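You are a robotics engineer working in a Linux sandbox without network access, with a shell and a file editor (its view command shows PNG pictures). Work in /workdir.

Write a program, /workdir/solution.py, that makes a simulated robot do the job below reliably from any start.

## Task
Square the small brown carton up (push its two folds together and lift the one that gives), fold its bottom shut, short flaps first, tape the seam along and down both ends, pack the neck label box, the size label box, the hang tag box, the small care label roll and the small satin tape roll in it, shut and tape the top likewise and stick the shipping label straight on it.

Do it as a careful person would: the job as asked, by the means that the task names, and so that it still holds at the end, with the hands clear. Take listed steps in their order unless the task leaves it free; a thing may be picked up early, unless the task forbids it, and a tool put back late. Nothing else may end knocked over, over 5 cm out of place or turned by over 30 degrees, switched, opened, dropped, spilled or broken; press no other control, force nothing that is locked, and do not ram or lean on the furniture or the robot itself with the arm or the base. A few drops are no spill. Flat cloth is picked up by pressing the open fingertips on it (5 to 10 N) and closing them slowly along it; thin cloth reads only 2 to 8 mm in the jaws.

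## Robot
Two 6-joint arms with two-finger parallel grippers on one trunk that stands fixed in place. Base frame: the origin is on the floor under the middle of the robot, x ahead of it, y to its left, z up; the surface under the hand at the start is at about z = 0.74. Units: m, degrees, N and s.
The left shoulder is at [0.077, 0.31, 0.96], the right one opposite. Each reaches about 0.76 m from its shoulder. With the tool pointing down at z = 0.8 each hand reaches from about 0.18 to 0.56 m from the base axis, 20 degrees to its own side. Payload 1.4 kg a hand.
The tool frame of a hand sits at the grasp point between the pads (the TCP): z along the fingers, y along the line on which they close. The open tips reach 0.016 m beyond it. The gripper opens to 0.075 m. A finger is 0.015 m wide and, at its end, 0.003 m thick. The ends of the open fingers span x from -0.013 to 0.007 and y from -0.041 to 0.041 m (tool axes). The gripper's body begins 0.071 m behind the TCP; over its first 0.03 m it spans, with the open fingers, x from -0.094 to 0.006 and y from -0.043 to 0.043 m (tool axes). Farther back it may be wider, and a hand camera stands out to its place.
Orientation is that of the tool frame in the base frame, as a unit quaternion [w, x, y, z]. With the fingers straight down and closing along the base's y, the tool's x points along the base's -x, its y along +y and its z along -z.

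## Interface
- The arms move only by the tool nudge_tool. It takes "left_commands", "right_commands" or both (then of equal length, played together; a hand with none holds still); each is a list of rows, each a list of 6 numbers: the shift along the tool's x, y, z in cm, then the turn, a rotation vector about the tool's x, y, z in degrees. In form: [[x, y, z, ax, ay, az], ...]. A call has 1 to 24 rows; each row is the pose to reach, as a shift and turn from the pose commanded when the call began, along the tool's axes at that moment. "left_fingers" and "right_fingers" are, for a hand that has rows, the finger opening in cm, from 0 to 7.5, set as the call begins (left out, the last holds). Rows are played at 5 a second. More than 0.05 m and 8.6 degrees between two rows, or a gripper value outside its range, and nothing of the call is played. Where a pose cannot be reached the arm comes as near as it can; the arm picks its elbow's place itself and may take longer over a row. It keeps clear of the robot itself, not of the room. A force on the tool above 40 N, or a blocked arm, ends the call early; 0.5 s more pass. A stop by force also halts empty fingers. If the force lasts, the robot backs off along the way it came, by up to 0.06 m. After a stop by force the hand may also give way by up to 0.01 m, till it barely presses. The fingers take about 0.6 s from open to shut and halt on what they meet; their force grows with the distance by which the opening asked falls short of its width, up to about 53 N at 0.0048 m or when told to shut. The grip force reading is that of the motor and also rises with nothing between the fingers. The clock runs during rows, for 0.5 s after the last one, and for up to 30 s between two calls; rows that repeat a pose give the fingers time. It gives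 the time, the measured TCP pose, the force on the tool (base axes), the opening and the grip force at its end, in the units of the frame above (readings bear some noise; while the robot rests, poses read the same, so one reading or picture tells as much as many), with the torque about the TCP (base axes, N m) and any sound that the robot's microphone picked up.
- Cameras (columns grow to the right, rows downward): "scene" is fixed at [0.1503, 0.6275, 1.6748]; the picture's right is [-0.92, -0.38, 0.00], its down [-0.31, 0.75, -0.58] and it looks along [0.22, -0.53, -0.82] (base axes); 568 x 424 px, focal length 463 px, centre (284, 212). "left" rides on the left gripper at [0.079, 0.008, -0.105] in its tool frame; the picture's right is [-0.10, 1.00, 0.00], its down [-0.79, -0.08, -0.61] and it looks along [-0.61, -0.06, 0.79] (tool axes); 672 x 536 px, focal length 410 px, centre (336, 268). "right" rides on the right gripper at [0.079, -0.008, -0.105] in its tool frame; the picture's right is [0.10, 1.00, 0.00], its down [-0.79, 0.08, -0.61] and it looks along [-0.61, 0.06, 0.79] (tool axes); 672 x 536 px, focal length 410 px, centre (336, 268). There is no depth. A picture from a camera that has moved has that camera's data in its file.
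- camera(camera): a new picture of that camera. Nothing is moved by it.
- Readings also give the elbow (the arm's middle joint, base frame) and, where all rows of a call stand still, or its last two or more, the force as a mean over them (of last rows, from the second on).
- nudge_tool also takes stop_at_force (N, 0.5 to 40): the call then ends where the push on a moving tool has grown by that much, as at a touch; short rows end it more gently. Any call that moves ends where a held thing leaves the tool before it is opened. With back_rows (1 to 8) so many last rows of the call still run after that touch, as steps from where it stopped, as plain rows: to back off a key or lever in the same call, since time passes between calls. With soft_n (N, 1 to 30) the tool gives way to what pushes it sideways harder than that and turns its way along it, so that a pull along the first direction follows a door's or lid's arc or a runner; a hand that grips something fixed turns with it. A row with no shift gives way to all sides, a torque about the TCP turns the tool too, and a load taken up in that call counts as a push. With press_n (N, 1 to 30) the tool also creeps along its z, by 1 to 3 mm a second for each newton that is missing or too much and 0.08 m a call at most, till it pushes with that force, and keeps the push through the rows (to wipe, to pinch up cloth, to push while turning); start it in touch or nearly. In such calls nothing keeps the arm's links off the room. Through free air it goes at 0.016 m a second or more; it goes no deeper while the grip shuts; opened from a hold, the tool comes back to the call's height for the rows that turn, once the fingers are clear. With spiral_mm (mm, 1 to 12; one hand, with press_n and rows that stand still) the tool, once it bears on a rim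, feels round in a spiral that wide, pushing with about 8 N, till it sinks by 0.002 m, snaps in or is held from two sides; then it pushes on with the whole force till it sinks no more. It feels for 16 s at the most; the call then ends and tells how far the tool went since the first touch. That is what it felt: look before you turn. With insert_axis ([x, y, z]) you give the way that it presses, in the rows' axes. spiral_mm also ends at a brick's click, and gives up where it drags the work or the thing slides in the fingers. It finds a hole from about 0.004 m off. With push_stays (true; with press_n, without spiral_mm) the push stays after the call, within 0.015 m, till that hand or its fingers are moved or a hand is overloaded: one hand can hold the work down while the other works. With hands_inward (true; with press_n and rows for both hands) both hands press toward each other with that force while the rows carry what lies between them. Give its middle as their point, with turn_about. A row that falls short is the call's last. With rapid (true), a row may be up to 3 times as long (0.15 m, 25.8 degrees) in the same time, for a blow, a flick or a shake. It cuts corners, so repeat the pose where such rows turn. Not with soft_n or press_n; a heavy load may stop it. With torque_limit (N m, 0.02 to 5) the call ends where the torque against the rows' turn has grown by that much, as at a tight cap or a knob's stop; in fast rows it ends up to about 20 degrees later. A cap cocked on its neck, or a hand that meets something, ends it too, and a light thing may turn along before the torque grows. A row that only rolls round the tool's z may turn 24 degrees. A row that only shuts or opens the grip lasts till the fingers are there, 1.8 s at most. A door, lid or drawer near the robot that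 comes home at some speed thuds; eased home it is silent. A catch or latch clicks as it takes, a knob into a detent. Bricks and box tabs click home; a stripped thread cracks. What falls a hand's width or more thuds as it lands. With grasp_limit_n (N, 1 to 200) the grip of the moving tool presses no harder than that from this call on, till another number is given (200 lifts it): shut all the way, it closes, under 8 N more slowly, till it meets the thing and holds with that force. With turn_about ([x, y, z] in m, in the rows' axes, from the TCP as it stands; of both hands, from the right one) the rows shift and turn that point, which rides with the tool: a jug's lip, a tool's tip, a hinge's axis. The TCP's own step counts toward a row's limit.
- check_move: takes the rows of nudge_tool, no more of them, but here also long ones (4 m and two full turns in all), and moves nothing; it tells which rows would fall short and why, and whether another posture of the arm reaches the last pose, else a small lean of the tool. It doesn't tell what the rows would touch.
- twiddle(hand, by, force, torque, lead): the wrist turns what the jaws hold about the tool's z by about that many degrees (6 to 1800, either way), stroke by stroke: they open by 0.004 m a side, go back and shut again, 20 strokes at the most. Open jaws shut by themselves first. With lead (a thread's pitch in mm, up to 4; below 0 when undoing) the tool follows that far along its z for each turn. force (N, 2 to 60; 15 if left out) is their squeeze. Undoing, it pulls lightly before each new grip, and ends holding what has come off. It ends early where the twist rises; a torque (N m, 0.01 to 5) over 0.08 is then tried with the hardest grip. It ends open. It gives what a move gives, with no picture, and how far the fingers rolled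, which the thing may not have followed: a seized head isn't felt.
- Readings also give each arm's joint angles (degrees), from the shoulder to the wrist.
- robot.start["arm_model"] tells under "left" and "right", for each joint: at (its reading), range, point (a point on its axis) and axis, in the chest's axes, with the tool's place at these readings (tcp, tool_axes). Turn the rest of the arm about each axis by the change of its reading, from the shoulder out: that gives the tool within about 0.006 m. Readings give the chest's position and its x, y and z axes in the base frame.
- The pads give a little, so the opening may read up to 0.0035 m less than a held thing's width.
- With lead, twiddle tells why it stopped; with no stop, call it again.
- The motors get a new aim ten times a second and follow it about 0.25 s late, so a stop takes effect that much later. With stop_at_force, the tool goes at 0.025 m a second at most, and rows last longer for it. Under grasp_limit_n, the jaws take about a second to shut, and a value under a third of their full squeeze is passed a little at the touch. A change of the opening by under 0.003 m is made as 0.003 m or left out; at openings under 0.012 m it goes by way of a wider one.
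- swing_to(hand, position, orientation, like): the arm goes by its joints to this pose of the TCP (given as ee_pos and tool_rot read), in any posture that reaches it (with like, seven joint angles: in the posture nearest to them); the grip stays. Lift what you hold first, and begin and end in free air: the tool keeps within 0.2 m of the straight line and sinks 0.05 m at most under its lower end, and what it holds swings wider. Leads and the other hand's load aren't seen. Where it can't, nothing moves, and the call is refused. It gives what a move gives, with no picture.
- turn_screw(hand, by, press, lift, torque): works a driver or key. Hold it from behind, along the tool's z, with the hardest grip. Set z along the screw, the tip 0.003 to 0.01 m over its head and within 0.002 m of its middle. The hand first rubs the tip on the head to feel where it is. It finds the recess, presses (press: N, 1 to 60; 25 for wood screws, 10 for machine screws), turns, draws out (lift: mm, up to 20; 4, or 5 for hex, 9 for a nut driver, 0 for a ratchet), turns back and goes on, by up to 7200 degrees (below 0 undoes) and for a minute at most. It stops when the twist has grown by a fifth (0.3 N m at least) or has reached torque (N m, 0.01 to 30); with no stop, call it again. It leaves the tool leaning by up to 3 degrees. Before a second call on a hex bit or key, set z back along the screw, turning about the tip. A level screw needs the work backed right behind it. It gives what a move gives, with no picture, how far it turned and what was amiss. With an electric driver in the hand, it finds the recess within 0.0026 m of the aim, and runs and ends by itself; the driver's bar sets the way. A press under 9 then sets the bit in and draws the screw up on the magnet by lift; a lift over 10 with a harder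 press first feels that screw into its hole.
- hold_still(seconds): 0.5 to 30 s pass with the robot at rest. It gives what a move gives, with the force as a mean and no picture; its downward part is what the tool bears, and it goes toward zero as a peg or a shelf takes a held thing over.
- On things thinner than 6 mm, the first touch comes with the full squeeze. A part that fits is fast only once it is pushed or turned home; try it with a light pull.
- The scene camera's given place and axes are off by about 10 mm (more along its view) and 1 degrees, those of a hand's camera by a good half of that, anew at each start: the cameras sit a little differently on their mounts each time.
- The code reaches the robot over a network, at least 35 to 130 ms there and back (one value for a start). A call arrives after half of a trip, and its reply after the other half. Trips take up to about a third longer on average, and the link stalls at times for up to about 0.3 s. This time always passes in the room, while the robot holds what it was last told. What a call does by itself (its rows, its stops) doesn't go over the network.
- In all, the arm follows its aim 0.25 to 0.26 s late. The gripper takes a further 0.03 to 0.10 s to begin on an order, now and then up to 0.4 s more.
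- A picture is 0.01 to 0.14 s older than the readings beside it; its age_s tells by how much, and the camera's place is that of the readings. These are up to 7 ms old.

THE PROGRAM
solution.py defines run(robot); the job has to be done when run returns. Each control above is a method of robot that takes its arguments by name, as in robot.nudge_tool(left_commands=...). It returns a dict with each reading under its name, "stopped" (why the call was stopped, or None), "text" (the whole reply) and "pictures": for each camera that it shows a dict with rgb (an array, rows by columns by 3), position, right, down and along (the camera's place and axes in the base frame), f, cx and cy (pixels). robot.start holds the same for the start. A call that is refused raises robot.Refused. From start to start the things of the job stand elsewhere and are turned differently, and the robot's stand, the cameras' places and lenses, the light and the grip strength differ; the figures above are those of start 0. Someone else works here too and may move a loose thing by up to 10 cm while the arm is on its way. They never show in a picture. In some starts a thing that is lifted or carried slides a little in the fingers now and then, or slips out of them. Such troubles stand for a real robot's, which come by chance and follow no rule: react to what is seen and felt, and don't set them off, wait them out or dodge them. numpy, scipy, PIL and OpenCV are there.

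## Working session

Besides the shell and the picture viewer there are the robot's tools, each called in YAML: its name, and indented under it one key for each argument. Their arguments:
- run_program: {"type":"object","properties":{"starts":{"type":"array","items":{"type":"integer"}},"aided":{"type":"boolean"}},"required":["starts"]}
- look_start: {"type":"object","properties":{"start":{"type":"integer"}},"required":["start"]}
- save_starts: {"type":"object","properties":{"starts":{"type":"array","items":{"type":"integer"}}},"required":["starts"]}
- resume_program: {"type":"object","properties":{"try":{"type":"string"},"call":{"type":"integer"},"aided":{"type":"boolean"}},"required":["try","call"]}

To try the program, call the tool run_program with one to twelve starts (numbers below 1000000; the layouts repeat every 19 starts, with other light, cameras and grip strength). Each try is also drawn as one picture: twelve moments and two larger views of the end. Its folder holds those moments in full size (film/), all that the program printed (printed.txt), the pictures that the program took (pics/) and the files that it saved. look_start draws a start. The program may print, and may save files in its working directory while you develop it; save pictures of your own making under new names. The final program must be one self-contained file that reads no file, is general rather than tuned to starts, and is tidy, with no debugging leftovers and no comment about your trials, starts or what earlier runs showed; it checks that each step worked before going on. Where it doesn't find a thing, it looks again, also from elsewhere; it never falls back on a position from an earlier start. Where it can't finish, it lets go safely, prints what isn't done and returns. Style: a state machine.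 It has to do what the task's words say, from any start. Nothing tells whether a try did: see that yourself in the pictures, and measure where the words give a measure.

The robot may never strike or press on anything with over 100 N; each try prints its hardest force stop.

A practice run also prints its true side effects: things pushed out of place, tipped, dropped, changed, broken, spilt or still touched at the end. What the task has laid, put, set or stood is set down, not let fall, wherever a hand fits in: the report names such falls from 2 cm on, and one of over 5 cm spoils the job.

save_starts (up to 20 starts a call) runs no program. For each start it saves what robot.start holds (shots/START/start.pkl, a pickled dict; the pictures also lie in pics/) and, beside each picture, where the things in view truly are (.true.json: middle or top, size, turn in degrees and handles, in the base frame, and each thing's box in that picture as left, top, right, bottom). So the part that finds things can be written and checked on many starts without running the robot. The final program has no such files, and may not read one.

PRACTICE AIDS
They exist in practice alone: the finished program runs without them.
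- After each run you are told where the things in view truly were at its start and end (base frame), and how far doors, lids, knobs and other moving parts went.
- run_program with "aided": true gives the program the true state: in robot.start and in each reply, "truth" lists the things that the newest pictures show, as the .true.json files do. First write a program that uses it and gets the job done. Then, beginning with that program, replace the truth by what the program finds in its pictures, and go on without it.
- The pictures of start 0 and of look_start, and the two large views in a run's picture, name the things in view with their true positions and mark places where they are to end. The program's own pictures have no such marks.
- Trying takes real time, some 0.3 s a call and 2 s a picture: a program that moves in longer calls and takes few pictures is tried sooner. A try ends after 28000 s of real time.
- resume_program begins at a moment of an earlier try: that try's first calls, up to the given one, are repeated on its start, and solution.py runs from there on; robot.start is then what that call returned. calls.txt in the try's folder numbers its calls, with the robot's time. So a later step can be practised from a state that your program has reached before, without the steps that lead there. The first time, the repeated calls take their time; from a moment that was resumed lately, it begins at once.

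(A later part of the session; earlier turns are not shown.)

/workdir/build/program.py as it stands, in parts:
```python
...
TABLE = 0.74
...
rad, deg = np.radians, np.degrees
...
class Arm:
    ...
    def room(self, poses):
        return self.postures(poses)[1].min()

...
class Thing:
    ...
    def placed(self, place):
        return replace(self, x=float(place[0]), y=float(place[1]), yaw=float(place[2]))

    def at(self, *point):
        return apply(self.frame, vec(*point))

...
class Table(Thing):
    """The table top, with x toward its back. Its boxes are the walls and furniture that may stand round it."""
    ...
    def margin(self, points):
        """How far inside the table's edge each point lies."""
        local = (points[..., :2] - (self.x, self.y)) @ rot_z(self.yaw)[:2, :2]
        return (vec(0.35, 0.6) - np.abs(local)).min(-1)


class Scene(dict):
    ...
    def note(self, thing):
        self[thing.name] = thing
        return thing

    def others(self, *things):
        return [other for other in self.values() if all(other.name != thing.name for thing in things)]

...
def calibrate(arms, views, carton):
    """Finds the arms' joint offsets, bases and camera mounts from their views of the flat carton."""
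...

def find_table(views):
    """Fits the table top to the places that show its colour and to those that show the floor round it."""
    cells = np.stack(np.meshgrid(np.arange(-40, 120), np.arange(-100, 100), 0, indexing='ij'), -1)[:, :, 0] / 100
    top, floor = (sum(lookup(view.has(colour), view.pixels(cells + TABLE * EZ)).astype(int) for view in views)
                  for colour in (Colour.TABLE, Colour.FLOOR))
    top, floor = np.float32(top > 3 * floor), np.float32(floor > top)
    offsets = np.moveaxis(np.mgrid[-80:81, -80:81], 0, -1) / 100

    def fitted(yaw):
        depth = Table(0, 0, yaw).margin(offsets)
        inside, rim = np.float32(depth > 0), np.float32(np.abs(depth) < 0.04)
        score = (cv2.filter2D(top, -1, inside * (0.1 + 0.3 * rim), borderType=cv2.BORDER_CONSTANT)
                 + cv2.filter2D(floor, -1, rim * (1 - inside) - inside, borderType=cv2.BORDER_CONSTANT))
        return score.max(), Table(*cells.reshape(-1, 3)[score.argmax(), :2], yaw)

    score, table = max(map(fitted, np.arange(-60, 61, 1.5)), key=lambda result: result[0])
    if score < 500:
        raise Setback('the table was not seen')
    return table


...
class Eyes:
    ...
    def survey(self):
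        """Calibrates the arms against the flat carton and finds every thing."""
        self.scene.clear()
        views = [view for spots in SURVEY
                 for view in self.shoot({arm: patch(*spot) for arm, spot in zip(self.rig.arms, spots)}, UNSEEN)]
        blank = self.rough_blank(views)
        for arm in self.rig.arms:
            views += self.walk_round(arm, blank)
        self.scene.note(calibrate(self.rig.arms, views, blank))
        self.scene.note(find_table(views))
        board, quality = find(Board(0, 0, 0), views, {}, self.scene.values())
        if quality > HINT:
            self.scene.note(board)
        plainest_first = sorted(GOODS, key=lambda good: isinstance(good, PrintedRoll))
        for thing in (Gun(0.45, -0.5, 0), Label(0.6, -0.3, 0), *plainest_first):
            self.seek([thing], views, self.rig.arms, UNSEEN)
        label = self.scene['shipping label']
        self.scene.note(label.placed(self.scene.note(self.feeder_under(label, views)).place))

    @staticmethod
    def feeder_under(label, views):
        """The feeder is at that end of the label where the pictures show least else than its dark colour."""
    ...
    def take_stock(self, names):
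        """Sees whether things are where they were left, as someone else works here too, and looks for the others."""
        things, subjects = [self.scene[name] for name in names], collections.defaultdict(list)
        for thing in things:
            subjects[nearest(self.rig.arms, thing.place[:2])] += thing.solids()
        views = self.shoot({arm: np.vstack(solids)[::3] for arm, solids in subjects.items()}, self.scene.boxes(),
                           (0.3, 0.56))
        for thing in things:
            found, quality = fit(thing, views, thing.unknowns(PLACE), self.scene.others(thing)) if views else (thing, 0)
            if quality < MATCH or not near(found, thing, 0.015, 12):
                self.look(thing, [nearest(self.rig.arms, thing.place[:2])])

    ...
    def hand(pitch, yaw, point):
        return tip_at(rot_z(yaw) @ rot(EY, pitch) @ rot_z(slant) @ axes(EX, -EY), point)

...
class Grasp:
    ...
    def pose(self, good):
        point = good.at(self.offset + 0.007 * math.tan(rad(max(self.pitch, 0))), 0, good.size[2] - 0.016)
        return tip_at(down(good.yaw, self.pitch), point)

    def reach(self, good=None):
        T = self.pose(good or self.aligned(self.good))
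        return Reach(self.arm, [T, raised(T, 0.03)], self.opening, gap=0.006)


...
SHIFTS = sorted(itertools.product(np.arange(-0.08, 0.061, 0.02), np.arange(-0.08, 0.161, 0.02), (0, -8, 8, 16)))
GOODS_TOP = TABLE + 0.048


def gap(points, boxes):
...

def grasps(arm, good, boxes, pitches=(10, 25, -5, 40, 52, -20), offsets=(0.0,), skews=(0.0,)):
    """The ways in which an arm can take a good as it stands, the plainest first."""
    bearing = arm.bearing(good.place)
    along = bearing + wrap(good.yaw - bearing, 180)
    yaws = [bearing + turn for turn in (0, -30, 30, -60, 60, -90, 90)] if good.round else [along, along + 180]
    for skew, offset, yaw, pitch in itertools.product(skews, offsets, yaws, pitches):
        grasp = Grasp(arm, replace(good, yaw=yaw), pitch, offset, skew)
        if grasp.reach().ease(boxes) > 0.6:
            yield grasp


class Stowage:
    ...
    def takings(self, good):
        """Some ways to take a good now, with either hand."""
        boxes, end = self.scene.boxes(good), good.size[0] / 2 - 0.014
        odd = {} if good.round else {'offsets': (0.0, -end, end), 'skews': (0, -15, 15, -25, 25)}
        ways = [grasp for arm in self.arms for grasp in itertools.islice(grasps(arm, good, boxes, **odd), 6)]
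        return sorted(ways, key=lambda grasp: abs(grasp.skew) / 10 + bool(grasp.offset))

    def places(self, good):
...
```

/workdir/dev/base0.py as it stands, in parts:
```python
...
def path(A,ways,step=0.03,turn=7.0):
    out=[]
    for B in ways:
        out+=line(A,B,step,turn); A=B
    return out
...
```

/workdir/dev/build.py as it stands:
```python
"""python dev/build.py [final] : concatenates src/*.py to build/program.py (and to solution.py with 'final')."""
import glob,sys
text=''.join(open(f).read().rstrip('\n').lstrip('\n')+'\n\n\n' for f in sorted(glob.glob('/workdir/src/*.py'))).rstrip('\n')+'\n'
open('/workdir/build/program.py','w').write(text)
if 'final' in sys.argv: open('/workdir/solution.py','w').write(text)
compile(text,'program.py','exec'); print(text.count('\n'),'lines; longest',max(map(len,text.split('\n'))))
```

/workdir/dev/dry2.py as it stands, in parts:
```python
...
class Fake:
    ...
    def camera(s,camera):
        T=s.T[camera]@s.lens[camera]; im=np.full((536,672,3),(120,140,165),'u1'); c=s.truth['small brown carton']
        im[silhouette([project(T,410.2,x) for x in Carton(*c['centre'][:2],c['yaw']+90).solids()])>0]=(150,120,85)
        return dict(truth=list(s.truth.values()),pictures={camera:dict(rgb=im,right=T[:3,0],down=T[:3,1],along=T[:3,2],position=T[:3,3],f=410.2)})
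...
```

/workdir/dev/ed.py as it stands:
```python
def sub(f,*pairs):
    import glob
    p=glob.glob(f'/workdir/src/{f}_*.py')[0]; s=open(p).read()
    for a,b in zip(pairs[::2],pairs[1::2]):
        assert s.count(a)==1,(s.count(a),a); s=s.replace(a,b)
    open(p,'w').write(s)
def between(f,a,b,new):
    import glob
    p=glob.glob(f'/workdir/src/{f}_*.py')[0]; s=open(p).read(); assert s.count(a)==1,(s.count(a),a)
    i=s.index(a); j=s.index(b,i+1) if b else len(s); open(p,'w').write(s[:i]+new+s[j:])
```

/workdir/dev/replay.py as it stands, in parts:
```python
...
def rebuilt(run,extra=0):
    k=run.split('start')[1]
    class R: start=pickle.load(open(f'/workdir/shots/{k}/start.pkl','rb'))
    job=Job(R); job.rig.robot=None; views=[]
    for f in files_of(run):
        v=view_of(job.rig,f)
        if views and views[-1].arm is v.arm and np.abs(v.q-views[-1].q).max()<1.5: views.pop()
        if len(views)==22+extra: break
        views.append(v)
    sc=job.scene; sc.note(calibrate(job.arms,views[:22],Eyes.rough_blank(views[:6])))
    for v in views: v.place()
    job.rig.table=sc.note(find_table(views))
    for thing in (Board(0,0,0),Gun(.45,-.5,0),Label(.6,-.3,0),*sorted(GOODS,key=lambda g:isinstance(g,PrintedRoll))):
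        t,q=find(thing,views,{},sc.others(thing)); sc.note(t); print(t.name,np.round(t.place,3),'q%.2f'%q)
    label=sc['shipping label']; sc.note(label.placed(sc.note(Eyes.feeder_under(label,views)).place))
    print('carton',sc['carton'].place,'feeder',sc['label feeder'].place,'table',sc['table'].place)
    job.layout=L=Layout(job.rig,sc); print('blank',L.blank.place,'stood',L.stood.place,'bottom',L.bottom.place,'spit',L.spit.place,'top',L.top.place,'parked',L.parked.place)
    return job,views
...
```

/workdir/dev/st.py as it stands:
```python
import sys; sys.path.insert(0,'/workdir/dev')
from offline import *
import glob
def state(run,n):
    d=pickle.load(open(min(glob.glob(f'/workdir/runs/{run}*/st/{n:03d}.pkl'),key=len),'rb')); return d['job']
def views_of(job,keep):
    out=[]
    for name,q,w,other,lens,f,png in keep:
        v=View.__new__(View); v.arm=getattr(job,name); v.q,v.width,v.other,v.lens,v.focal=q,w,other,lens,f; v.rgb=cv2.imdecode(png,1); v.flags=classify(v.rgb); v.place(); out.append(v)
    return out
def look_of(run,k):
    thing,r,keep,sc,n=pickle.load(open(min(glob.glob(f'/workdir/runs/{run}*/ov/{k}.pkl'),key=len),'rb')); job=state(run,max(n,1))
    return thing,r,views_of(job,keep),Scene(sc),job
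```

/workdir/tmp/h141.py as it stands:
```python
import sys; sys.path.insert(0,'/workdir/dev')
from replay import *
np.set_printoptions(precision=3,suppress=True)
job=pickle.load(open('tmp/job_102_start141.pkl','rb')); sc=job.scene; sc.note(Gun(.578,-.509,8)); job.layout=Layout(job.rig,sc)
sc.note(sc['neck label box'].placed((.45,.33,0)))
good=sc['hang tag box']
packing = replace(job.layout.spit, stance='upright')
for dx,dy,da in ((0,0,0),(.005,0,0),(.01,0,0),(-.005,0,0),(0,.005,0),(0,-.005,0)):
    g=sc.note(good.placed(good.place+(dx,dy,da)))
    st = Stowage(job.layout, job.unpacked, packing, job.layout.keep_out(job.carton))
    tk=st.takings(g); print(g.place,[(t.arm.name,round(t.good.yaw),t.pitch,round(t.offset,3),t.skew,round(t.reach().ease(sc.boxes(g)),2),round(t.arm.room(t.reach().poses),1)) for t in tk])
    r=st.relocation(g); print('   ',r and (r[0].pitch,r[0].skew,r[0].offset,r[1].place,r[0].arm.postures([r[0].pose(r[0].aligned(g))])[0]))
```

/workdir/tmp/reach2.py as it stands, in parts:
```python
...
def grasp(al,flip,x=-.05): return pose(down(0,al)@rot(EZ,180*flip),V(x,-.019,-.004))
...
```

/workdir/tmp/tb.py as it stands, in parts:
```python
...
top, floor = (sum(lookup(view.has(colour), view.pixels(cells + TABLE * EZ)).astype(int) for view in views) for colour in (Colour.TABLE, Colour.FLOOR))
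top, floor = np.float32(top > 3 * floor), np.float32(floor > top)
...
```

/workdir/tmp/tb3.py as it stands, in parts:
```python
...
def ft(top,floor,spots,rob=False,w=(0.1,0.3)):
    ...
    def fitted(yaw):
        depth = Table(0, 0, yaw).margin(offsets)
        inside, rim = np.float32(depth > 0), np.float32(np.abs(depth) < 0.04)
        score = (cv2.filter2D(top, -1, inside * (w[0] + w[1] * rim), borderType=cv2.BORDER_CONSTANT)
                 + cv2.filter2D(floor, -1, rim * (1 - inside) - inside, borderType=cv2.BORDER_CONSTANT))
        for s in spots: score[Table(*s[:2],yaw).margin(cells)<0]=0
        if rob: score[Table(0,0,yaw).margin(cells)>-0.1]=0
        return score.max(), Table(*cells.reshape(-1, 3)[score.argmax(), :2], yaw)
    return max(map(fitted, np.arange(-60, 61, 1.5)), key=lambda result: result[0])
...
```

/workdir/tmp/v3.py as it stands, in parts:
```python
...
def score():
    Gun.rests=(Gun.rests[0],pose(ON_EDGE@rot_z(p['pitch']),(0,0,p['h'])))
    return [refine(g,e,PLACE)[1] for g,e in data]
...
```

```bash
cd /workdir; python - <<'EOF'
import sys; sys.path.insert(0,'/workdir/dev')
from ed import *
sub('h','''def find_table(views):
    """Fits the table top to the places that show its colour and to those that show the floor round it."""''','''def find_table(views, things):
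    """Fits the table top under the things, to the places that show its colour and those that show the floor."""''',
'''        return score.max(), Table(''','''        for thing in things:
            score[Table(thing.x, thing.y, yaw).margin(cells) < 0] = 0
        return score.max(), Table(''',
'''        self.scene.note(calibrate(self.rig.arms, views, blank))
        self.scene.note(find_table(views))
''','''        blank = self.scene.note(calibrate(self.rig.arms, views, blank))
        table = self.scene.note(find_table(views, [blank]))
''',
'''        self.scene.note(label.placed(self.scene.note(self.feeder_under(label, views)).place))
''','''        self.scene.note(label.placed(self.scene.note(self.feeder_under(label, views)).place))
        if min(table.margin(thing.place) for thing in self.scene.values()) < -0.02:
            self.scene.note(find_table(views, self.scene.others(table)))
''')
sub('i','''        point = good.at(self.offset + 0.007 * math.tan(rad(max(self.pitch, 0))), 0, good.size[2] - 0.016)
''','''        depth = np.interp(self.pitch, (52, 54), (0.016, 0.012))
        point = good.at(self.offset + 0.007 * math.tan(rad(max(self.pitch, 0))), 0, good.size[2] - depth)
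''')
sub('j','''def grasps(arm, good, boxes, pitches=(10, 25, -5, 40, 52, -20), offsets''','''def grasps(arm, good, boxes, pitches=PITCHES, offsets''',
'''GOODS_TOP = TABLE + 0.048
''','''GOODS_TOP = TABLE + 0.048
PITCHES = (10, 25, -5, 40, 52, -20)
''',
'''        """Some ways to take a good now, with either hand."""
        boxes, end = self.scene.boxes(good), good.size[0] / 2 - 0.014
        odd = {} if good.round else {'offsets': (0.0, -end, end), 'skews': (0, -15, 15, -25, 25)}
        ways = [grasp for arm in self.arms for grasp in itertools.islice(grasps(arm, good, boxes, **odd), 6)]
        return sorted(ways, key=lambda grasp: abs(grasp.skew) / 10 + bool(grasp.offset))
''','''        """Some ways to take a good now with either hand, the surest first."""
        def doubt(grasp):
            strain = max(0, 10 - grasp.arm.room(grasp.reach().poses)) / 2
            return abs(grasp.skew) / 10 + bool(grasp.offset) + (grasp.pitch not in PITCHES) + strain

        boxes, end, pitches = self.scene.boxes(good), good.size[0] / 2 - 0.014, (*PITCHES, 54)
        odd = () if good.round else ((0.0, -end, end), (0, -15, 15, -25, 25))
        ways = [grasp for arm in self.arms for grasp in itertools.islice(grasps(arm, good, boxes, pitches, *odd), 8)]
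        return sorted(ways, key=doubt)
''')
EOF
sed -i 's/find_table(views))/find_table(views,[sc["carton"]]))/' dev/replay.py; grep -n find_table dev/*.py; python dev/build.py; time python tmp/h141.py
```

```text
dev/replay.py:23:    job.rig.table=sc.note(find_table(views,[sc["carton"]]))
3045 lines; longest 120
[ 0.734 -0.073 53.064] [('right', 53, 54, -0.034, -25, 1.0, np.float64(12.8)), ('right', 53, 52, -0.034, -25, 1.0, np.float64(7.3)), ('right', 53, 54, -0.034, -15, np.float64(0.82), np.float64(4.9))]
    (54, -25, -0.0335, array([ 0.7 , -0.08, 29.3 ]), array([[13.59 , 76.104, 44.591,  8.352, 75.811, -7.58 ]]))
[ 0.739 -0.073 53.064] [('right', 53, 54, -0.034, -25, 1.0, np.float64(8.4))]
    (54, -25, -0.0335, array([ 0.7 , -0.08, 29.3 ]), array([[13.465, 78.19 , 40.3  , 10.571, 75.712, -7.657]]))
[ 0.744 -0.073 53.064] []
    None
[ 0.729 -0.073 53.064] [('right', 53, 52, -0.034, -25, 1.0, np.float64(11.8)), ('right', 53, 54, -0.034, -15, 1.0, np.float64(9.9)), ('right', 53, 54, -0.034, -25, 1.0, np.float64(16.6)), ('right', 53, 52, -0.034, -15, np.float64(0.65), np.float64(3.9))]
    (52, -25, -0.0335, array([ 0.7 , -0.08, 29.3 ]), array([[13.819, 76.267, 43.733, 11.036, 76.263, -7.813]]))
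[ 0.734 -0.068 53.064] [('right', 53, 54, -0.034, -25, 1.0, np.float64(11.7)), ('right', 53, 52, -0.034, -25, np.float64(0.99), np.float64(6.0)), ('right', 53, 54, -0.034, -15, np.float64(0.62), np.float64(3.7))]
    (54, -25, -0.0335, array([ 0.7  , -0.06 , 30.642]), array([[14.071, 76.614, 43.55 ,  8.826, 76.193, -7.282]]))
[ 0.734 -0.078 53.064] [('right', 53, 52, -0.034, -25, 1.0, np.float64(8.5)), ('right', 53, 54, -0.034, -25, 1.0, np.float64(13.7)), ('right', 53, 54, -0.034, -15, np.float64(1.0), np.float64(6.0))]
    (52, -25, -0.0335, array([ 0.7 , -0.08, 29.3 ]), array([[13.212, 77.849, 40.474, 12.786, 75.796, -8.206]]))
real	0m21.149s
user	0m21.071s
sys	0m0.210s
```

```bash
cd /workdir; cat runs/102_start138/printed.txt; python dev/mont.py tmp/m.png 3 0.7 runs/102_start138/pics/{410,424,437,451,464,491}_left.png; sed -n 60,108p src/k_job.py; grep -n "def glance" -A22 src/h_eyes.py
```

```text
pack: the fingers did not close on the care label roll
pack: the fingers did not close on the care label roll
pack: the fingers did not close on the care label roll
run_tape: the tape broke on the way
lay_gun_down: something is in the way
The job is done.
        return self.scene['carton']

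    @property
    def station(self):
        return self.layout.bottom if self.carton.stance == 'inverted' else self.layout.top

    # Moves that several states use.

    def play(self, *motions, **options):
        self.rig.play(*motions, **options)

    def move(self, goals, grip=None, past=(), rest=0):
        self.rig.travel(goals, self.scene.boxes(*past), grip, rest=rest)

    def lift(self, *arms, height=0.04):
        """Takes the push off and draws the hands up, and back if they cannot go straight up."""
        def way_out(arm):
            T = arm.goal
            ends = [shifted(raised(T, height * up), -T[:3, 2] * height * (1 - up)) for up in (1, 0.5, 0)]
            return next((end for end in ends if arm.room(end) > 2), ends[-1])

        self.play(*(arm.to(way_out(arm), push=[ZERO]) for arm in arms))

    def approach(self, arm, thing, hover, opening):
        """Hovers over a thing, and gives its place after a last look at it."""
        other = self.rig.other(arm)
        self.move({arm: hover} if other.push.any() else {arm: hover, other: other.rest}, opening, rest=2)
        glimpsed = self.eyes.glance(thing, arm)
        seen = glimpsed or self.eyes.look(thing, [arm])
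        require(near(seen, thing, 0.03, 15), f'the {thing.name} is not where it was')
        if not glimpsed:
            self.move({arm: hover}, opening)
        return seen

    def grip(self, arm, thing, T, width, hard=False):
        """Shuts the fingers gently on a thing, and then perhaps hard."""
        self.play(arm.to(raised(T, 0.025), T))
        self.play(arm.stay(5, grip=0.0), grasp_limit_n=15)
        if hard:
            self.play(arm.stay(3, grip=0.0), grasp_limit_n=200)
        require(abs(arm.width - width) < 0.007, f'the fingers did not close on the {thing.name}')
        self.taken[arm] = thing, T

    def take_up(self, arm, held, load=None):
        """Lifts what the hand has gripped and makes sure that it has come along."""
        width, arm.held, arm.load = arm.width, held, load
        self.play(arm.to(raised(arm.goal, 0.05)))
        require(abs(arm.width - width) < 0.007, 'the thing slipped out')

246:    def glance(self, thing, arm):
247-        """A last look from where the hand hovers, in case the thing has been moved meanwhile; None if unsure."""
248-        spreads = thing.unknowns({**PLACE, 'base': 0.003})
249-        found, quality = fit(thing, [self.rig.photograph(arm)], spreads, self.scene.others(thing))
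250-        if quality < SURE or not near(found, thing, 0.025, 15):
251-            return None
252-        self.scene.note(replace(found, base=TABLE))
253-        return found
254-
255-    def taped(self, points, aside, normal, tint, arm):
256-        """Whether the points on the carton are by tint redder than the card aside, or glint; None if unseen."""
257-        for view in self.shoot({arm: points}, self.scene.boxes(), (0.2, 0.36), (20, 85), side=3 * unit(normal + EZ)):
258-            beside = np.vstack([points + aside, points - aside])
259-            facing = unit(view.camera[:3, 3] - points.mean(0)) @ normal > 0.2
260-            if facing and min(view.shows(points), view.shows(beside)) > 0.4:
261-                red, green, blue = np.log(view.colours(points) / np.median(view.colours(beside), axis=0)).T
262-                return bool(np.mean((red - green > tint) | (blue > 0.25)) > 0.8)
263-        return None
```

View /workdir/tmp/m.png

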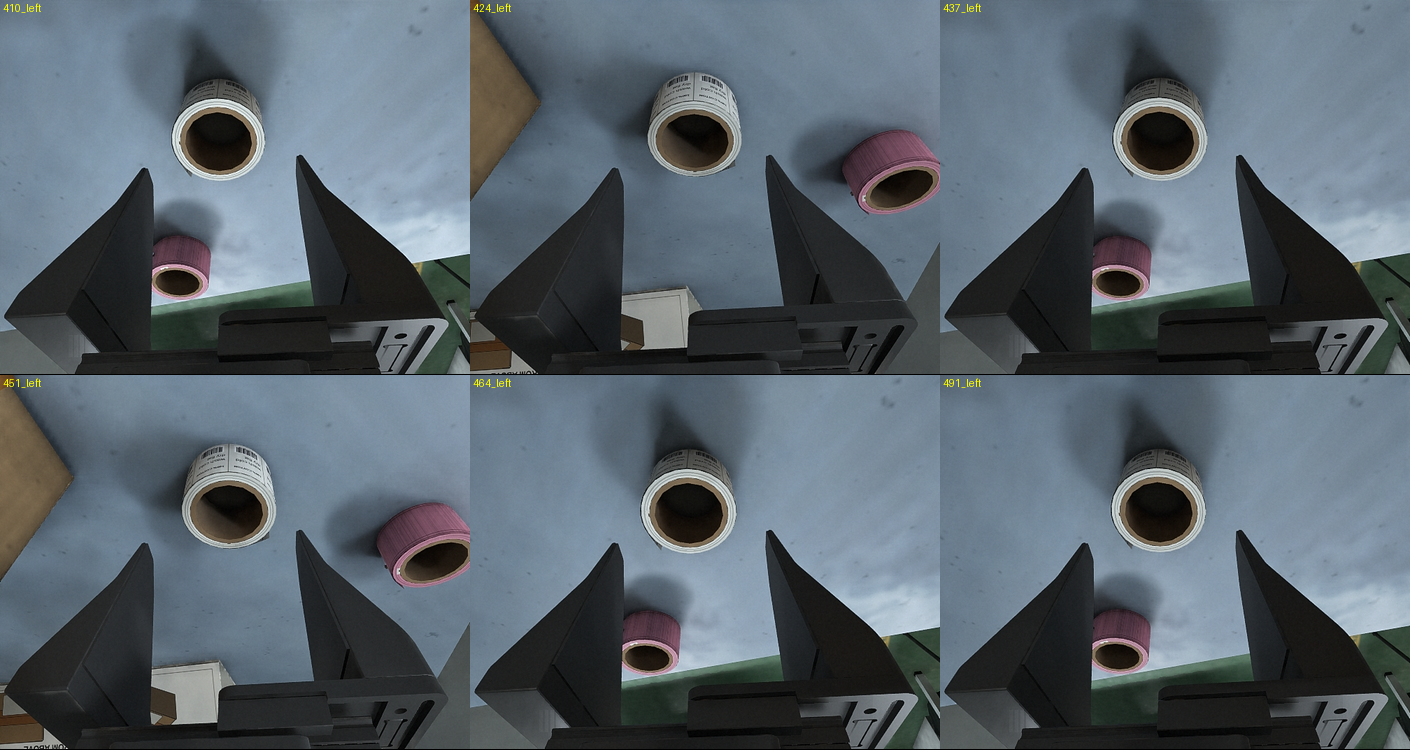

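```bash
cd /workdir; sed -n '405,425p;488,500p' runs/102_start138/calls.txt | cut -c1-260; ls runs/102_start138; ls runs/102_start138/pics | grep -c png; grep -n "def take_stock" -A22 src/h_eyes.py
```

```text
405 785.3 s nudge_tool
406 786.1 s nudge_tool
407 787.4 s nudge_tool
408 788.2 s nudge_tool
409 789.5 s nudge_tool
410 791.1 s nudge_tool
411 791.1 s camera
412 793.1 s nudge_tool
413 793.1 s camera
414 797.7 s nudge_tool
415 797.8 s camera
416 799.2 s nudge_tool
417 805.3 s nudge_tool
418 806.7 s nudge_tool
419 808.0 s nudge_tool
420 809.2 s nudge_tool
421 812.6 s nudge_tool
422 812.7 s camera
423 812.8 s camera
424 815.2 s nudge_tool
425 815.3 s camera
488 924.9 s nudge_tool
489 926.2 s nudge_tool
490 930.2 s nudge_tool
491 930.3 s camera
492 930.4 s camera
493 934.5 s nudge_tool
494 934.5 s camera
495 938.4 s nudge_tool
496 944.1 s nudge_tool
497 947.6 s nudge_tool
498 949.2 s nudge_tool
499 951.8 s nudge_tool
500 953.8 s nudge_tool
calls.txt
film
film.png
pics
printed.txt
solution.py
161
228:    def take_stock(self, names):
229-        """Sees whether things are where they were left, as someone else works here too, and looks for the others."""
230-        things, subjects = [self.scene[name] for name in names], collections.defaultdict(list)
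231-        for thing in things:
232-            subjects[nearest(self.rig.arms, thing.place[:2])] += thing.solids()
233-        views = self.shoot({arm: np.vstack(solids)[::3] for arm, solids in subjects.items()}, self.scene.boxes(),
234-                           (0.3, 0.56))
235-        for thing in things:
236-            found, quality = fit(thing, views, thing.unknowns(PLACE), self.scene.others(thing)) if views else (thing, 0)
237-            if quality < MATCH or not near(found, thing, 0.015, 12):
238-                self.look(thing, [nearest(self.rig.arms, thing.place[:2])])
239-
240-    def retrace(self, thing):
241-        """A thing that has fallen or been moved, wherever and in whichever way it has come to rest."""
242-        arms, spot = [arm for arm in self.rig.arms if not arm.push.any()], thing.place[:2]
243-        views = self.shoot({nearest(arms, spot): patch(*spot)}, self.scene.boxes(), (0.3, 0.5))
244-        return self.seek(thing.stances(), views, arms, [])
245-
246-    def glance(self, thing, arm):
247-        """A last look from where the hand hovers, in case the thing has been moved meanwhile; None if unsure."""
248-        spreads = thing.unknowns({**PLACE, 'base': 0.003})
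249-        found, quality = fit(thing, [self.rig.photograph(arm)], spreads, self.scene.others(thing))
250-        if quality < SURE or not near(found, thing, 0.025, 15):
```

```bash
cd /workdir; ls runs/102_start138/pics | grep png | awk -F_ '$1>385 && $1<520' | tr '\n' ' '; echo; sed -n '392,445p' runs/102_start138/calls.txt | tr '\n' ';'; echo; sed -n '480,520p' runs/102_start138/calls.txt | tr '\n' ';'; grep -n "def look" -A24 src/h_eyes.py; grep -n "def play" -A45 src/d_rig.py
```

```text
391_left.png 392_right.png 394_left.png 396_left.png 406_left.png 408_left.png 410_left.png 417_left.png 418_right.png 420_left.png 424_left.png 433_left.png 435_left.png 437_left.png 444_left.png 445_right.png 447_left.png 451_left.png 460_left.png 462_left.png 464_left.png 471_left.png 472_right.png 474_left.png 478_left.png 487_left.png 489_left.png 491_left.png 502_left.png 503_right.png 506_left.png 508_left.png 517_left.png 519_left.png 
392 764.2 s nudge_tool;393 765.7 s nudge_tool;394 766.9 s nudge_tool;395 770.2 s nudge_tool;396 770.3 s camera;397 770.3 s camera;398 772.8 s nudge_tool;399 772.8 s camera;400 778.6 s nudge_tool;401 779.4 s nudge_tool;402 779.4 s camera;403 780.8 s nudge_tool;404 783.8 s nudge_tool;405 785.3 s nudge_tool;406 786.1 s nudge_tool;407 787.4 s nudge_tool;408 788.2 s nudge_tool;409 789.5 s nudge_tool;410 791.1 s nudge_tool;411 791.1 s camera;412 793.1 s nudge_tool;413 793.1 s camera;414 797.7 s nudge_tool;415 797.8 s camera;416 799.2 s nudge_tool;417 805.3 s nudge_tool;418 806.7 s nudge_tool;419 808.0 s nudge_tool;420 809.2 s nudge_tool;421 812.6 s nudge_tool;422 812.7 s camera;423 812.8 s camera;424 815.2 s nudge_tool;425 815.3 s camera;426 821.2 s nudge_tool;427 822.0 s nudge_tool;428 822.0 s camera;429 823.4 s nudge_tool;430 826.3 s nudge_tool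;431 827.9 s nudge_tool;432 828.8 s nudge_tool;433 830.1 s nudge_tool;434 830.8 s nudge_tool;435 832.2 s nudge_tool;436 833.7 s nudge_tool;437 833.8 s camera;438 835.8 s nudge_tool;439 835.8 s camera;440 840.5 s nudge_tool;441 840.6 s camera;442 842.0 s nudge_tool;443 844.9 s nudge_tool;444 846.5 s nudge_tool;445 852.3 s nudge_tool;
480 910.3 s camera;481 910.4 s camera;482 915.5 s nudge_tool;483 916.7 s nudge_tool;484 918.4 s nudge_tool;485 919.4 s nudge_tool;486 922.5 s nudge_tool;487 923.5 s nudge_tool;488 924.9 s nudge_tool;489 926.2 s nudge_tool;490 930.2 s nudge_tool;491 930.3 s camera;492 930.4 s camera;493 934.5 s nudge_tool;494 934.5 s camera;495 938.4 s nudge_tool;496 944.1 s nudge_tool;497 947.6 s nudge_tool;498 949.2 s nudge_tool;499 951.8 s nudge_tool;500 953.8 s nudge_tool;501 957.3 s hold_still;502 959.4 s nudge_tool;503 963.5 s nudge_tool;504 963.5 s camera;505 969.3 s nudge_tool;506 971.0 s nudge_tool;507 972.6 s nudge_tool;508 975.1 s nudge_tool;509 976.9 s nudge_tool;510 977.8 s nudge_tool;511 983.2 s nudge_tool;512 985.4 s nudge_tool;513 986.7 s nudge_tool;514 988.1 s nudge_tool;515 989.4 s nudge_tool;516 991.6 s nudge_tool;517 993.0 s nudge_tool;518 994.4 s nudge_tool;519 998.3 s nudge_tool;520 999.7 s nudge_tool;218:    def look(self, thing, arms, otherwise=(), **spreads):
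219-        """Like sight, but a thing that is not where it was is searched for."""
220-        found = self.sight(thing, arms, otherwise, **spreads)
221-        if not found and isinstance(thing, Carton):
222-            raise Setback('the carton does not look as it should')
223-        found = found or self.retrace(thing)
224-        if found.edge:
225-            raise Setback(f'the {thing.name} has fallen over')
226-        return found
227-
228-    def take_stock(self, names):
229-        """Sees whether things are where they were left, as someone else works here too, and looks for the others."""
230-        things, subjects = [self.scene[name] for name in names], collections.defaultdict(list)
231-        for thing in things:
232-            subjects[nearest(self.rig.arms, thing.place[:2])] += thing.solids()
233-        views = self.shoot({arm: np.vstack(solids)[::3] for arm, solids in subjects.items()}, self.scene.boxes(),
234-                           (0.3, 0.56))
235-        for thing in things:
236-            found, quality = fit(thing, views, thing.unknowns(PLACE), self.scene.others(thing)) if views else (thing, 0)
237-            if quality < MATCH or not near(found, thing, 0.015, 12):
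238-                self.look(thing, [nearest(self.rig.arms, thing.place[:2])])
239-
240-    def retrace(self, thing):
241-        """A thing that has fallen or been moved, wherever and in whichever way it has come to rest."""
242-        arms, spot = [arm for arm in self.rig.arms if not arm.push.any()], thing.place[:2]
52:    def play(self, *motions, **options):
53-        """Plays the motions together; the shorter ones hold their last row."""
54-        count = max(len(motion.rows) for motion in motions)
55-        tracks = [self.track(motion, count) for motion in motions]
56-        rows = []
57-        for k in range(count):
58-            pairs = [(track[k], track[k + 1]) for track in tracks]
59-            size = max(np.max(np.divide(apart(a[0], b[0]), (0.049, 8.5))) for a, b in pairs)
60-            rows += [[(blend(a[0], b[0], t), *b[1:]) for a, b in pairs] for t in steps(0, 1, 1 / max(size, 1))]
61-        grips = {m.arm.name + '_fingers': 100.0 * m.grip for m in motions if m.grip is not None}
62-        for first in range(0, len(rows), 24):
63-            part, commands = rows[first:first + 24], {}
64-            for i, motion in enumerate(motions):
65-                moves = [inverse(motion.arm.command) @ row[i][0] for row in part]
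66-                commands[motion.arm.name + '_commands'] = [
67-                    np.r_[100 * T[:3, 3], rotvec(T[:3, :3])].tolist() for T in moves]
68-            reply = self.call('nudge_tool', **commands, **(grips if first == 0 else {}), **options)
69-            for motion, state in zip(motions, part[-1]):
70-                motion.arm.command, motion.arm.aim, motion.arm.heading, motion.arm.push = state
71-            if reply['stopped'] or 'out of reach' in reply['text']:
72-                for arm in self.arms:
73-                    self.synchronise(arm)
74-                    arm.wariness += 0.003 * (f'{arm.name} hand out of reach' in reply['text']
75-                                             and "robot's body" in reply['text'])
76-                raise Setback(f"a move was stopped ({reply['stopped'] or 'out of reach'})")
77-
78-    @staticmethod
79-    def track(motion, count):
80-        """Command, aim, heading and push of an arm before the motion and after each of its rows."""
81-        arm = motion.arm
82-        if isinstance(motion.push, list):
83-            pushes = [np.r_[push, ZERO][:6] for push in padded(motion.push, count)]
84-        else:
85-            last = arm.push if motion.push is None else np.r_[motion.push, ZERO][:6]
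86-            pushes = np.linspace(arm.push, last, count + 1)[1:]
87-        track = [(arm.command, arm.aim, arm.heading, arm.push)]
88-        for q, push in zip(padded(motion.rows, count), pushes):
89-            heading = np.clip(track[-1][2] + (q - track[-1][1]) / 0.08, -1, 1)
90-            track.append((arm.nominal(arm.lead(q, heading, push)), q, heading, push))
91-        return track
92-
93-    def travel(self, goals, boxes, grip=None, rest=0):
94-        """Takes one or both arms through free air to tool poses or postures."""
95-        goals = {arm: goal if np.ndim(goal) == 1 else arm.joints(goal)[0] for arm, goal in goals.items()}
96-        widths = {arm: max(arm.width, grip or 0) if arm in goals else arm.width for arm in self.arms}
97-        cares = ((0.025, self.table), (0.015, self.table), (0.006, None))
```

```bash
cd /workdir; cat > solution.py <<'EOF'
def run(robot):
    print({k: v for k, v in robot.start.items() if k.startswith('left') or k in ('time_s', 'stopped')})
    print(str(robot.start.get('text'))[:400])
    robot.camera(camera='left')
    robot.camera(camera='scene')
EOF
sed -n '445,480p' runs/102_start138/calls.txt | tr '\n' ';'
```

```text
445 852.3 s nudge_tool;446 853.0 s nudge_tool;447 856.0 s nudge_tool;448 856.7 s nudge_tool;449 858.1 s nudge_tool;450 860.6 s nudge_tool;451 864.3 s nudge_tool;452 864.3 s camera;453 864.4 s camera;454 866.6 s nudge_tool;455 866.7 s camera;456 871.9 s nudge_tool;457 872.0 s camera;458 873.4 s nudge_tool;459 876.3 s nudge_tool;460 877.9 s nudge_tool;461 879.7 s nudge_tool;462 881.0 s nudge_tool;463 881.8 s nudge_tool;464 883.1 s nudge_tool;465 884.6 s nudge_tool;466 884.7 s camera;467 888.2 s nudge_tool;468 888.3 s camera;469 890.7 s nudge_tool;470 890.8 s camera;471 892.2 s nudge_tool;472 895.1 s nudge_tool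;473 896.7 s nudge_tool;474 899.6 s nudge_tool;475 902.5 s nudge_tool;476 903.3 s nudge_tool;477 904.6 s nudge_tool;478 907.2 s nudge_tool;479 910.3 s nudge_tool;480 910.3 s camera;
```

resume_program:
  try: "102_start138"
  call: 417

```text
start 138: the program ran to its end; ended at 805 s after 2 calls; force stops 0; side effects: ship carton front top is still touched; picture: runs/107_start138/film.png
truly, at the start (base frame, m): neck label box middle [0.505, 0.1, 0.757], turned 74.0 degrees; small brown carton inside top [0.401, -0.142, 0.818], turned -74.0 degrees; size label box middle [0.597, 0.041, 0.755], turned -98.0 degrees; hang tag box middle [0.528, 0.247, 0.758], turned 2.0 degrees; small care label roll middle [0.397, 0.094, 0.756], turned -67.0 degrees; small satin tape roll middle [0.359, 0.185, 0.756], turned -109.0 degrees; shipping label middle [0.627, -0.404, 0.815], turned -117.0 degrees; small brown carton right bottom flap middle [0.412, -0.331, 0.744], turned to -0.0 degrees (shut 90.0, open 0.0); small brown carton back bottom flap middle [0.399, -0.298, 0.751], turned to 0.0 degrees (shut 90.0, open 0.0); red tape gun middle [0.489, -0.601, 0.769], turned -10.0 degrees; small brown carton back wall middle [0.484, -0.274, 0.751], turned to 178.0 degrees (shut 90.0, open 0.0); small brown carton front bottom flap middle [0.358, -0.154, 0.742], turned to 0.0 degrees (shut 90.0, open 0.0); small brown carton left bottom flap middle [0.353, -0.119, 0.748], turned to 0.0 degrees (shut 90.0, open 0.0)
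truly, at the end (base frame, m): small brown carton middle [0.478, 0.004, 0.792], turned -98.0 degrees; size label box middle [0.393, -0.054, 0.796], turned -95.0 degrees; hang tag box middle [0.401, 0.051, 0.765], turned -97.0 degrees; small care label roll middle [0.526, 0.207, 0.756], turned -16.0 degrees; small satin tape roll middle [0.605, 0.331, 0.756], turned -85.0 degrees; shipping label middle [0.627, -0.404, 0.815], turned -117.0 degrees; small brown carton left wall middle [0.416, 0.122, 0.792], turned to 87.9 degrees (shut 90.0, open 0.0); small brown carton left top flap middle [0.416, 0.123, 0.877], turned to -0.7 degrees (shut 90.0, open 0.0); small brown carton left bottom flap middle [0.413, 0.084, 0.745], turned to 89.7 degrees (shut 90.0, open 0.0); small brown carton front bottom flap middle [0.44, 0.009, 0.742], turned to 90.0 degrees (shut 90.0, open 0.0); small brown carton front top flap middle [0.479, 0.003, 0.881], turned to -1.2 degrees (shut 90.0, open 0.0); small brown carton back bottom flap middle [0.363, 0.014, 0.742], turned to 90.0 degrees (shut 90.0, open 0.0); small brown carton back wall middle [0.325, 0.019, 0.792], turned to 92.1 degrees (shut 90.0, open 0.0); small brown carton back top flap middle [0.325, 0.019, 0.881], turned to 0.4 degrees (shut 90.0, open 0.0); small brown carton right wall middle [0.386, -0.1, 0.792], turned to 87.9 degrees (shut 90.0, open 0.0); small brown carton right top flap middle [0.387, -0.099, 0.877], turned to 0.9 degrees (shut 90.0, open 0.0)
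truly, parts that move: small brown carton right bottom flap turns from 90 (shut) to 0 (open) degrees: -0 at the start, -0.2 to 116.2 on the way, 89.7 at the end; small brown carton back bottom flap turns from 90 (shut) to 0 (open) degrees: 0 at the start, -13.7 to 90.3 on the way, 90 at the end; small brown carton back wall turns from 90 (shut) to 0 (open) degrees: 178 at the start, 45 to 178 on the way, 92.1 at the end; small brown carton front bottom flap turns from 90 (shut) to 0 (open) degrees: 0 at the start, 0 to 90.3 on the way, 90 at the end; small brown carton left bottom flap turns from 90 (shut) to 0 (open) degrees: 0 at the start, -0.6 to 105.5 on the way, 89.7 at the end; small brown carton back top flap turns from 90 (shut) to 0 (open) degrees: 0 at the start, -0.2 to 4.8 on the way, 0.4 at the end; small brown carton left wall turns from 90 (shut) to 0 (open) degrees: 2 at the start, 2 to 135 on the way, 87.9 at the end; small brown carton left top flap turns from 90 (shut) to 0 (open) degrees: 0 at the start, -0.9 to 0 on the way, -0.7 at the end
{'stopped': None, 'time_s': 805.3, 'left_ee_pos': [0.5298, 0.1951, 0.7858], 'left_tool_rot': [-0.044, -0.637, 0.769, 0.017], 'left_wrist_force': [3.4, 2.3, 6.9], 'left_mean force': [0.94, 2.1, 7.38], 'left_moment': [-0.78, 0.21, -0.08], 'left_grip_width': 0.0, 'left_grasp_force': 0.2, 'left_joint angles': [6.6, 63.4, 0.0, 53.0, 68.4, 87.8, 85.8], 'left_elbow': [0.3139, 0.2711, 1.078], "left joints allow a turn about the tool's z of": [50.0, -30.0]}
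time_s: 805.3
left_ee_pos: [0.5298, 0.1951, 0.7858]
left_tool_rot: [-0.044, -0.637, 0.769, 0.017]
left_wrist_force: [3.4, 2.3, 6.9]
left_mean force: [0.94, 2.1, 7.38]
left_moment: [-0.78, 0.21, -0.08]
left_grip_width: 0.0
left_grasp_force: 0.2
left_joint angles: [6.6, 63.4, 0.0, 53.0, 68.4, 87.8, 85.8]
left_elbow: [0.3139, 0.2711, 1.078]
right_ee_pos: [0.3017, -0.4171, 1.0026]
right_tool_rot: [0.1
```

```bash
cd /workdir; ls runs/107_start138/pics runs/107_start138/film | tail -30; python dev/mont.py tmp/m.png 2 1 $(ls runs/107_start138/pics/*.png | tail -2) ; grep -n "HAND\b\|HAND_BALLS\|def balls" src/b_arm.py; grep -n "def balls" -B2 -A22 src/b_arm.py; sed -n 1,32p src/b_arm.py
```

```text
runs/107_start138/film:
00_0s.png
01_24s.png
02_66s.png
03_104s.png
04_150s.png
05_190s.png
06_269s.png
07_344s.png
08_479s.png
09_594s.png
10_779s.png
11_805s.png

runs/107_start138/pics:
468_left.json
468_left.png
469_scene.json
469_scene.png
181:    def balls(self, Q, width=None, held=None):
179-        return centres, np.r_[hand[:, 3], [radius for _, radius in links]]
180-
181:    def balls(self, Q, width=None, held=None):
182-        centres, radii = self.cover(np.atleast_2d(Q) + self.offset, width, self.held, held)
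183-        return apply(self.base, centres), radii
184-
185-    def own_gap(self, Q, width=None):
186-        """The gap from the hand to the trunk and to its own upper arm, as the robot's controller reckons it."""
187-        centres, radii = self.cover(Q, width)
188-        shoulder, elbow = self.chain(Q)[2][:2]
189-        own = np.stack([shoulder + (elbow - shoulder) * t for t in np.linspace(0, 0.5, 6)]
190-                       + [0 * shoulder + self.root - EZ * depth for depth in (0.04, 0.08)], 1)
191-        hand = len(hand_balls(0.0)) + 2
192-        return np.minimum(ball_gaps(centres[:, :hand], radii[:hand], own, vec(*[0.049] * 6, 0.069, 0.069)),
193-                          box_gaps(centres, radii, TRUNK).min(1)) - self.wariness
194-
195-
196-@functools.lru_cache(None)
197-def hand_balls(width):
198-    """Balls (x, y, z, radius) over the gripper in the tool frame."""
199-    finger = ((1.5, 1.5, 13, 4.5), (0, 2.5, 5, 6), (-1, 3.5, -5, 7), (-13, 3.5, -5, 7), (-3, 6, -20, 9),
200-              (-24, 6, -20, 9), (-6, 10, -36, 12), (-36, 10, -36, 12), (-8, 14, -53, 14), (-36, 14, -53, 14),
201-              (-62, 14, -55, 14), (-84, 14, -58, 13))
202-    balls = [(x, side * (width * 500 + y), z, r) for x, y, z, r in finger for side in (1, -1)]
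203-    balls += [(x, y, -77, 15) for x in (-83, -58, -32, -7) for y in (-32, -11, 11, 32)]

# -------------------------------------------------------------------------------------------------- arms

JOINT_LOW = vec(-148, -88, 2, -88, 2, -118)
JOINT_HIGH = vec(173, 118, 175, 88, 178, 118)
STIFFNESS = vec(80, 80, 80, 10, 10, 10)
SHOULDER_OUT, UPPER_ARM, FOREARM, WRIST_LINK, HAND_LENGTH, HAND_OFFSET = 0.02, 0.264, 0.2522, 0.0726, 0.16774, 0.04397
ELBOW_BEND = 13.77
LEAST_BEND = 18  # with a straighter elbow the joints' friction reads as a great force on the tool
OPEN = 0.075
TRUNK = [block((-0.167, -0.45, 0.79), (0.167, 0.45, 0.86)), block((-0.07, -0.025, 0.85), (-0.02, 0.025, 1.55)),
         *(block((0.015, y - 0.045, 0.85), (0.105, y + 0.045, 0.98)) for y in (0.3, -0.3))]
LEAN_ANGLES = np.repeat((1, 2, 3, 4.5, 6, 8, 10, 12), len(SPHERE))
LEANS = turned(np.tile(SPHERE, (8, 1)) * LEAN_ANGLES[:, None])


@dataclass
class Motion:
    """What one arm does in a call: joint rows, the wrench it exerts in each, and a finger opening."""
    arm: 'Arm'
    rows: list
    push: object = None
    grip: float = None


class Arm:
    """Kinematics, calibration and command state of one arm.

    The joints are soft springs with dry friction, so each command leads its aim by the friction and by
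    the deflection that the wanted push and the load will cause.
    """
```

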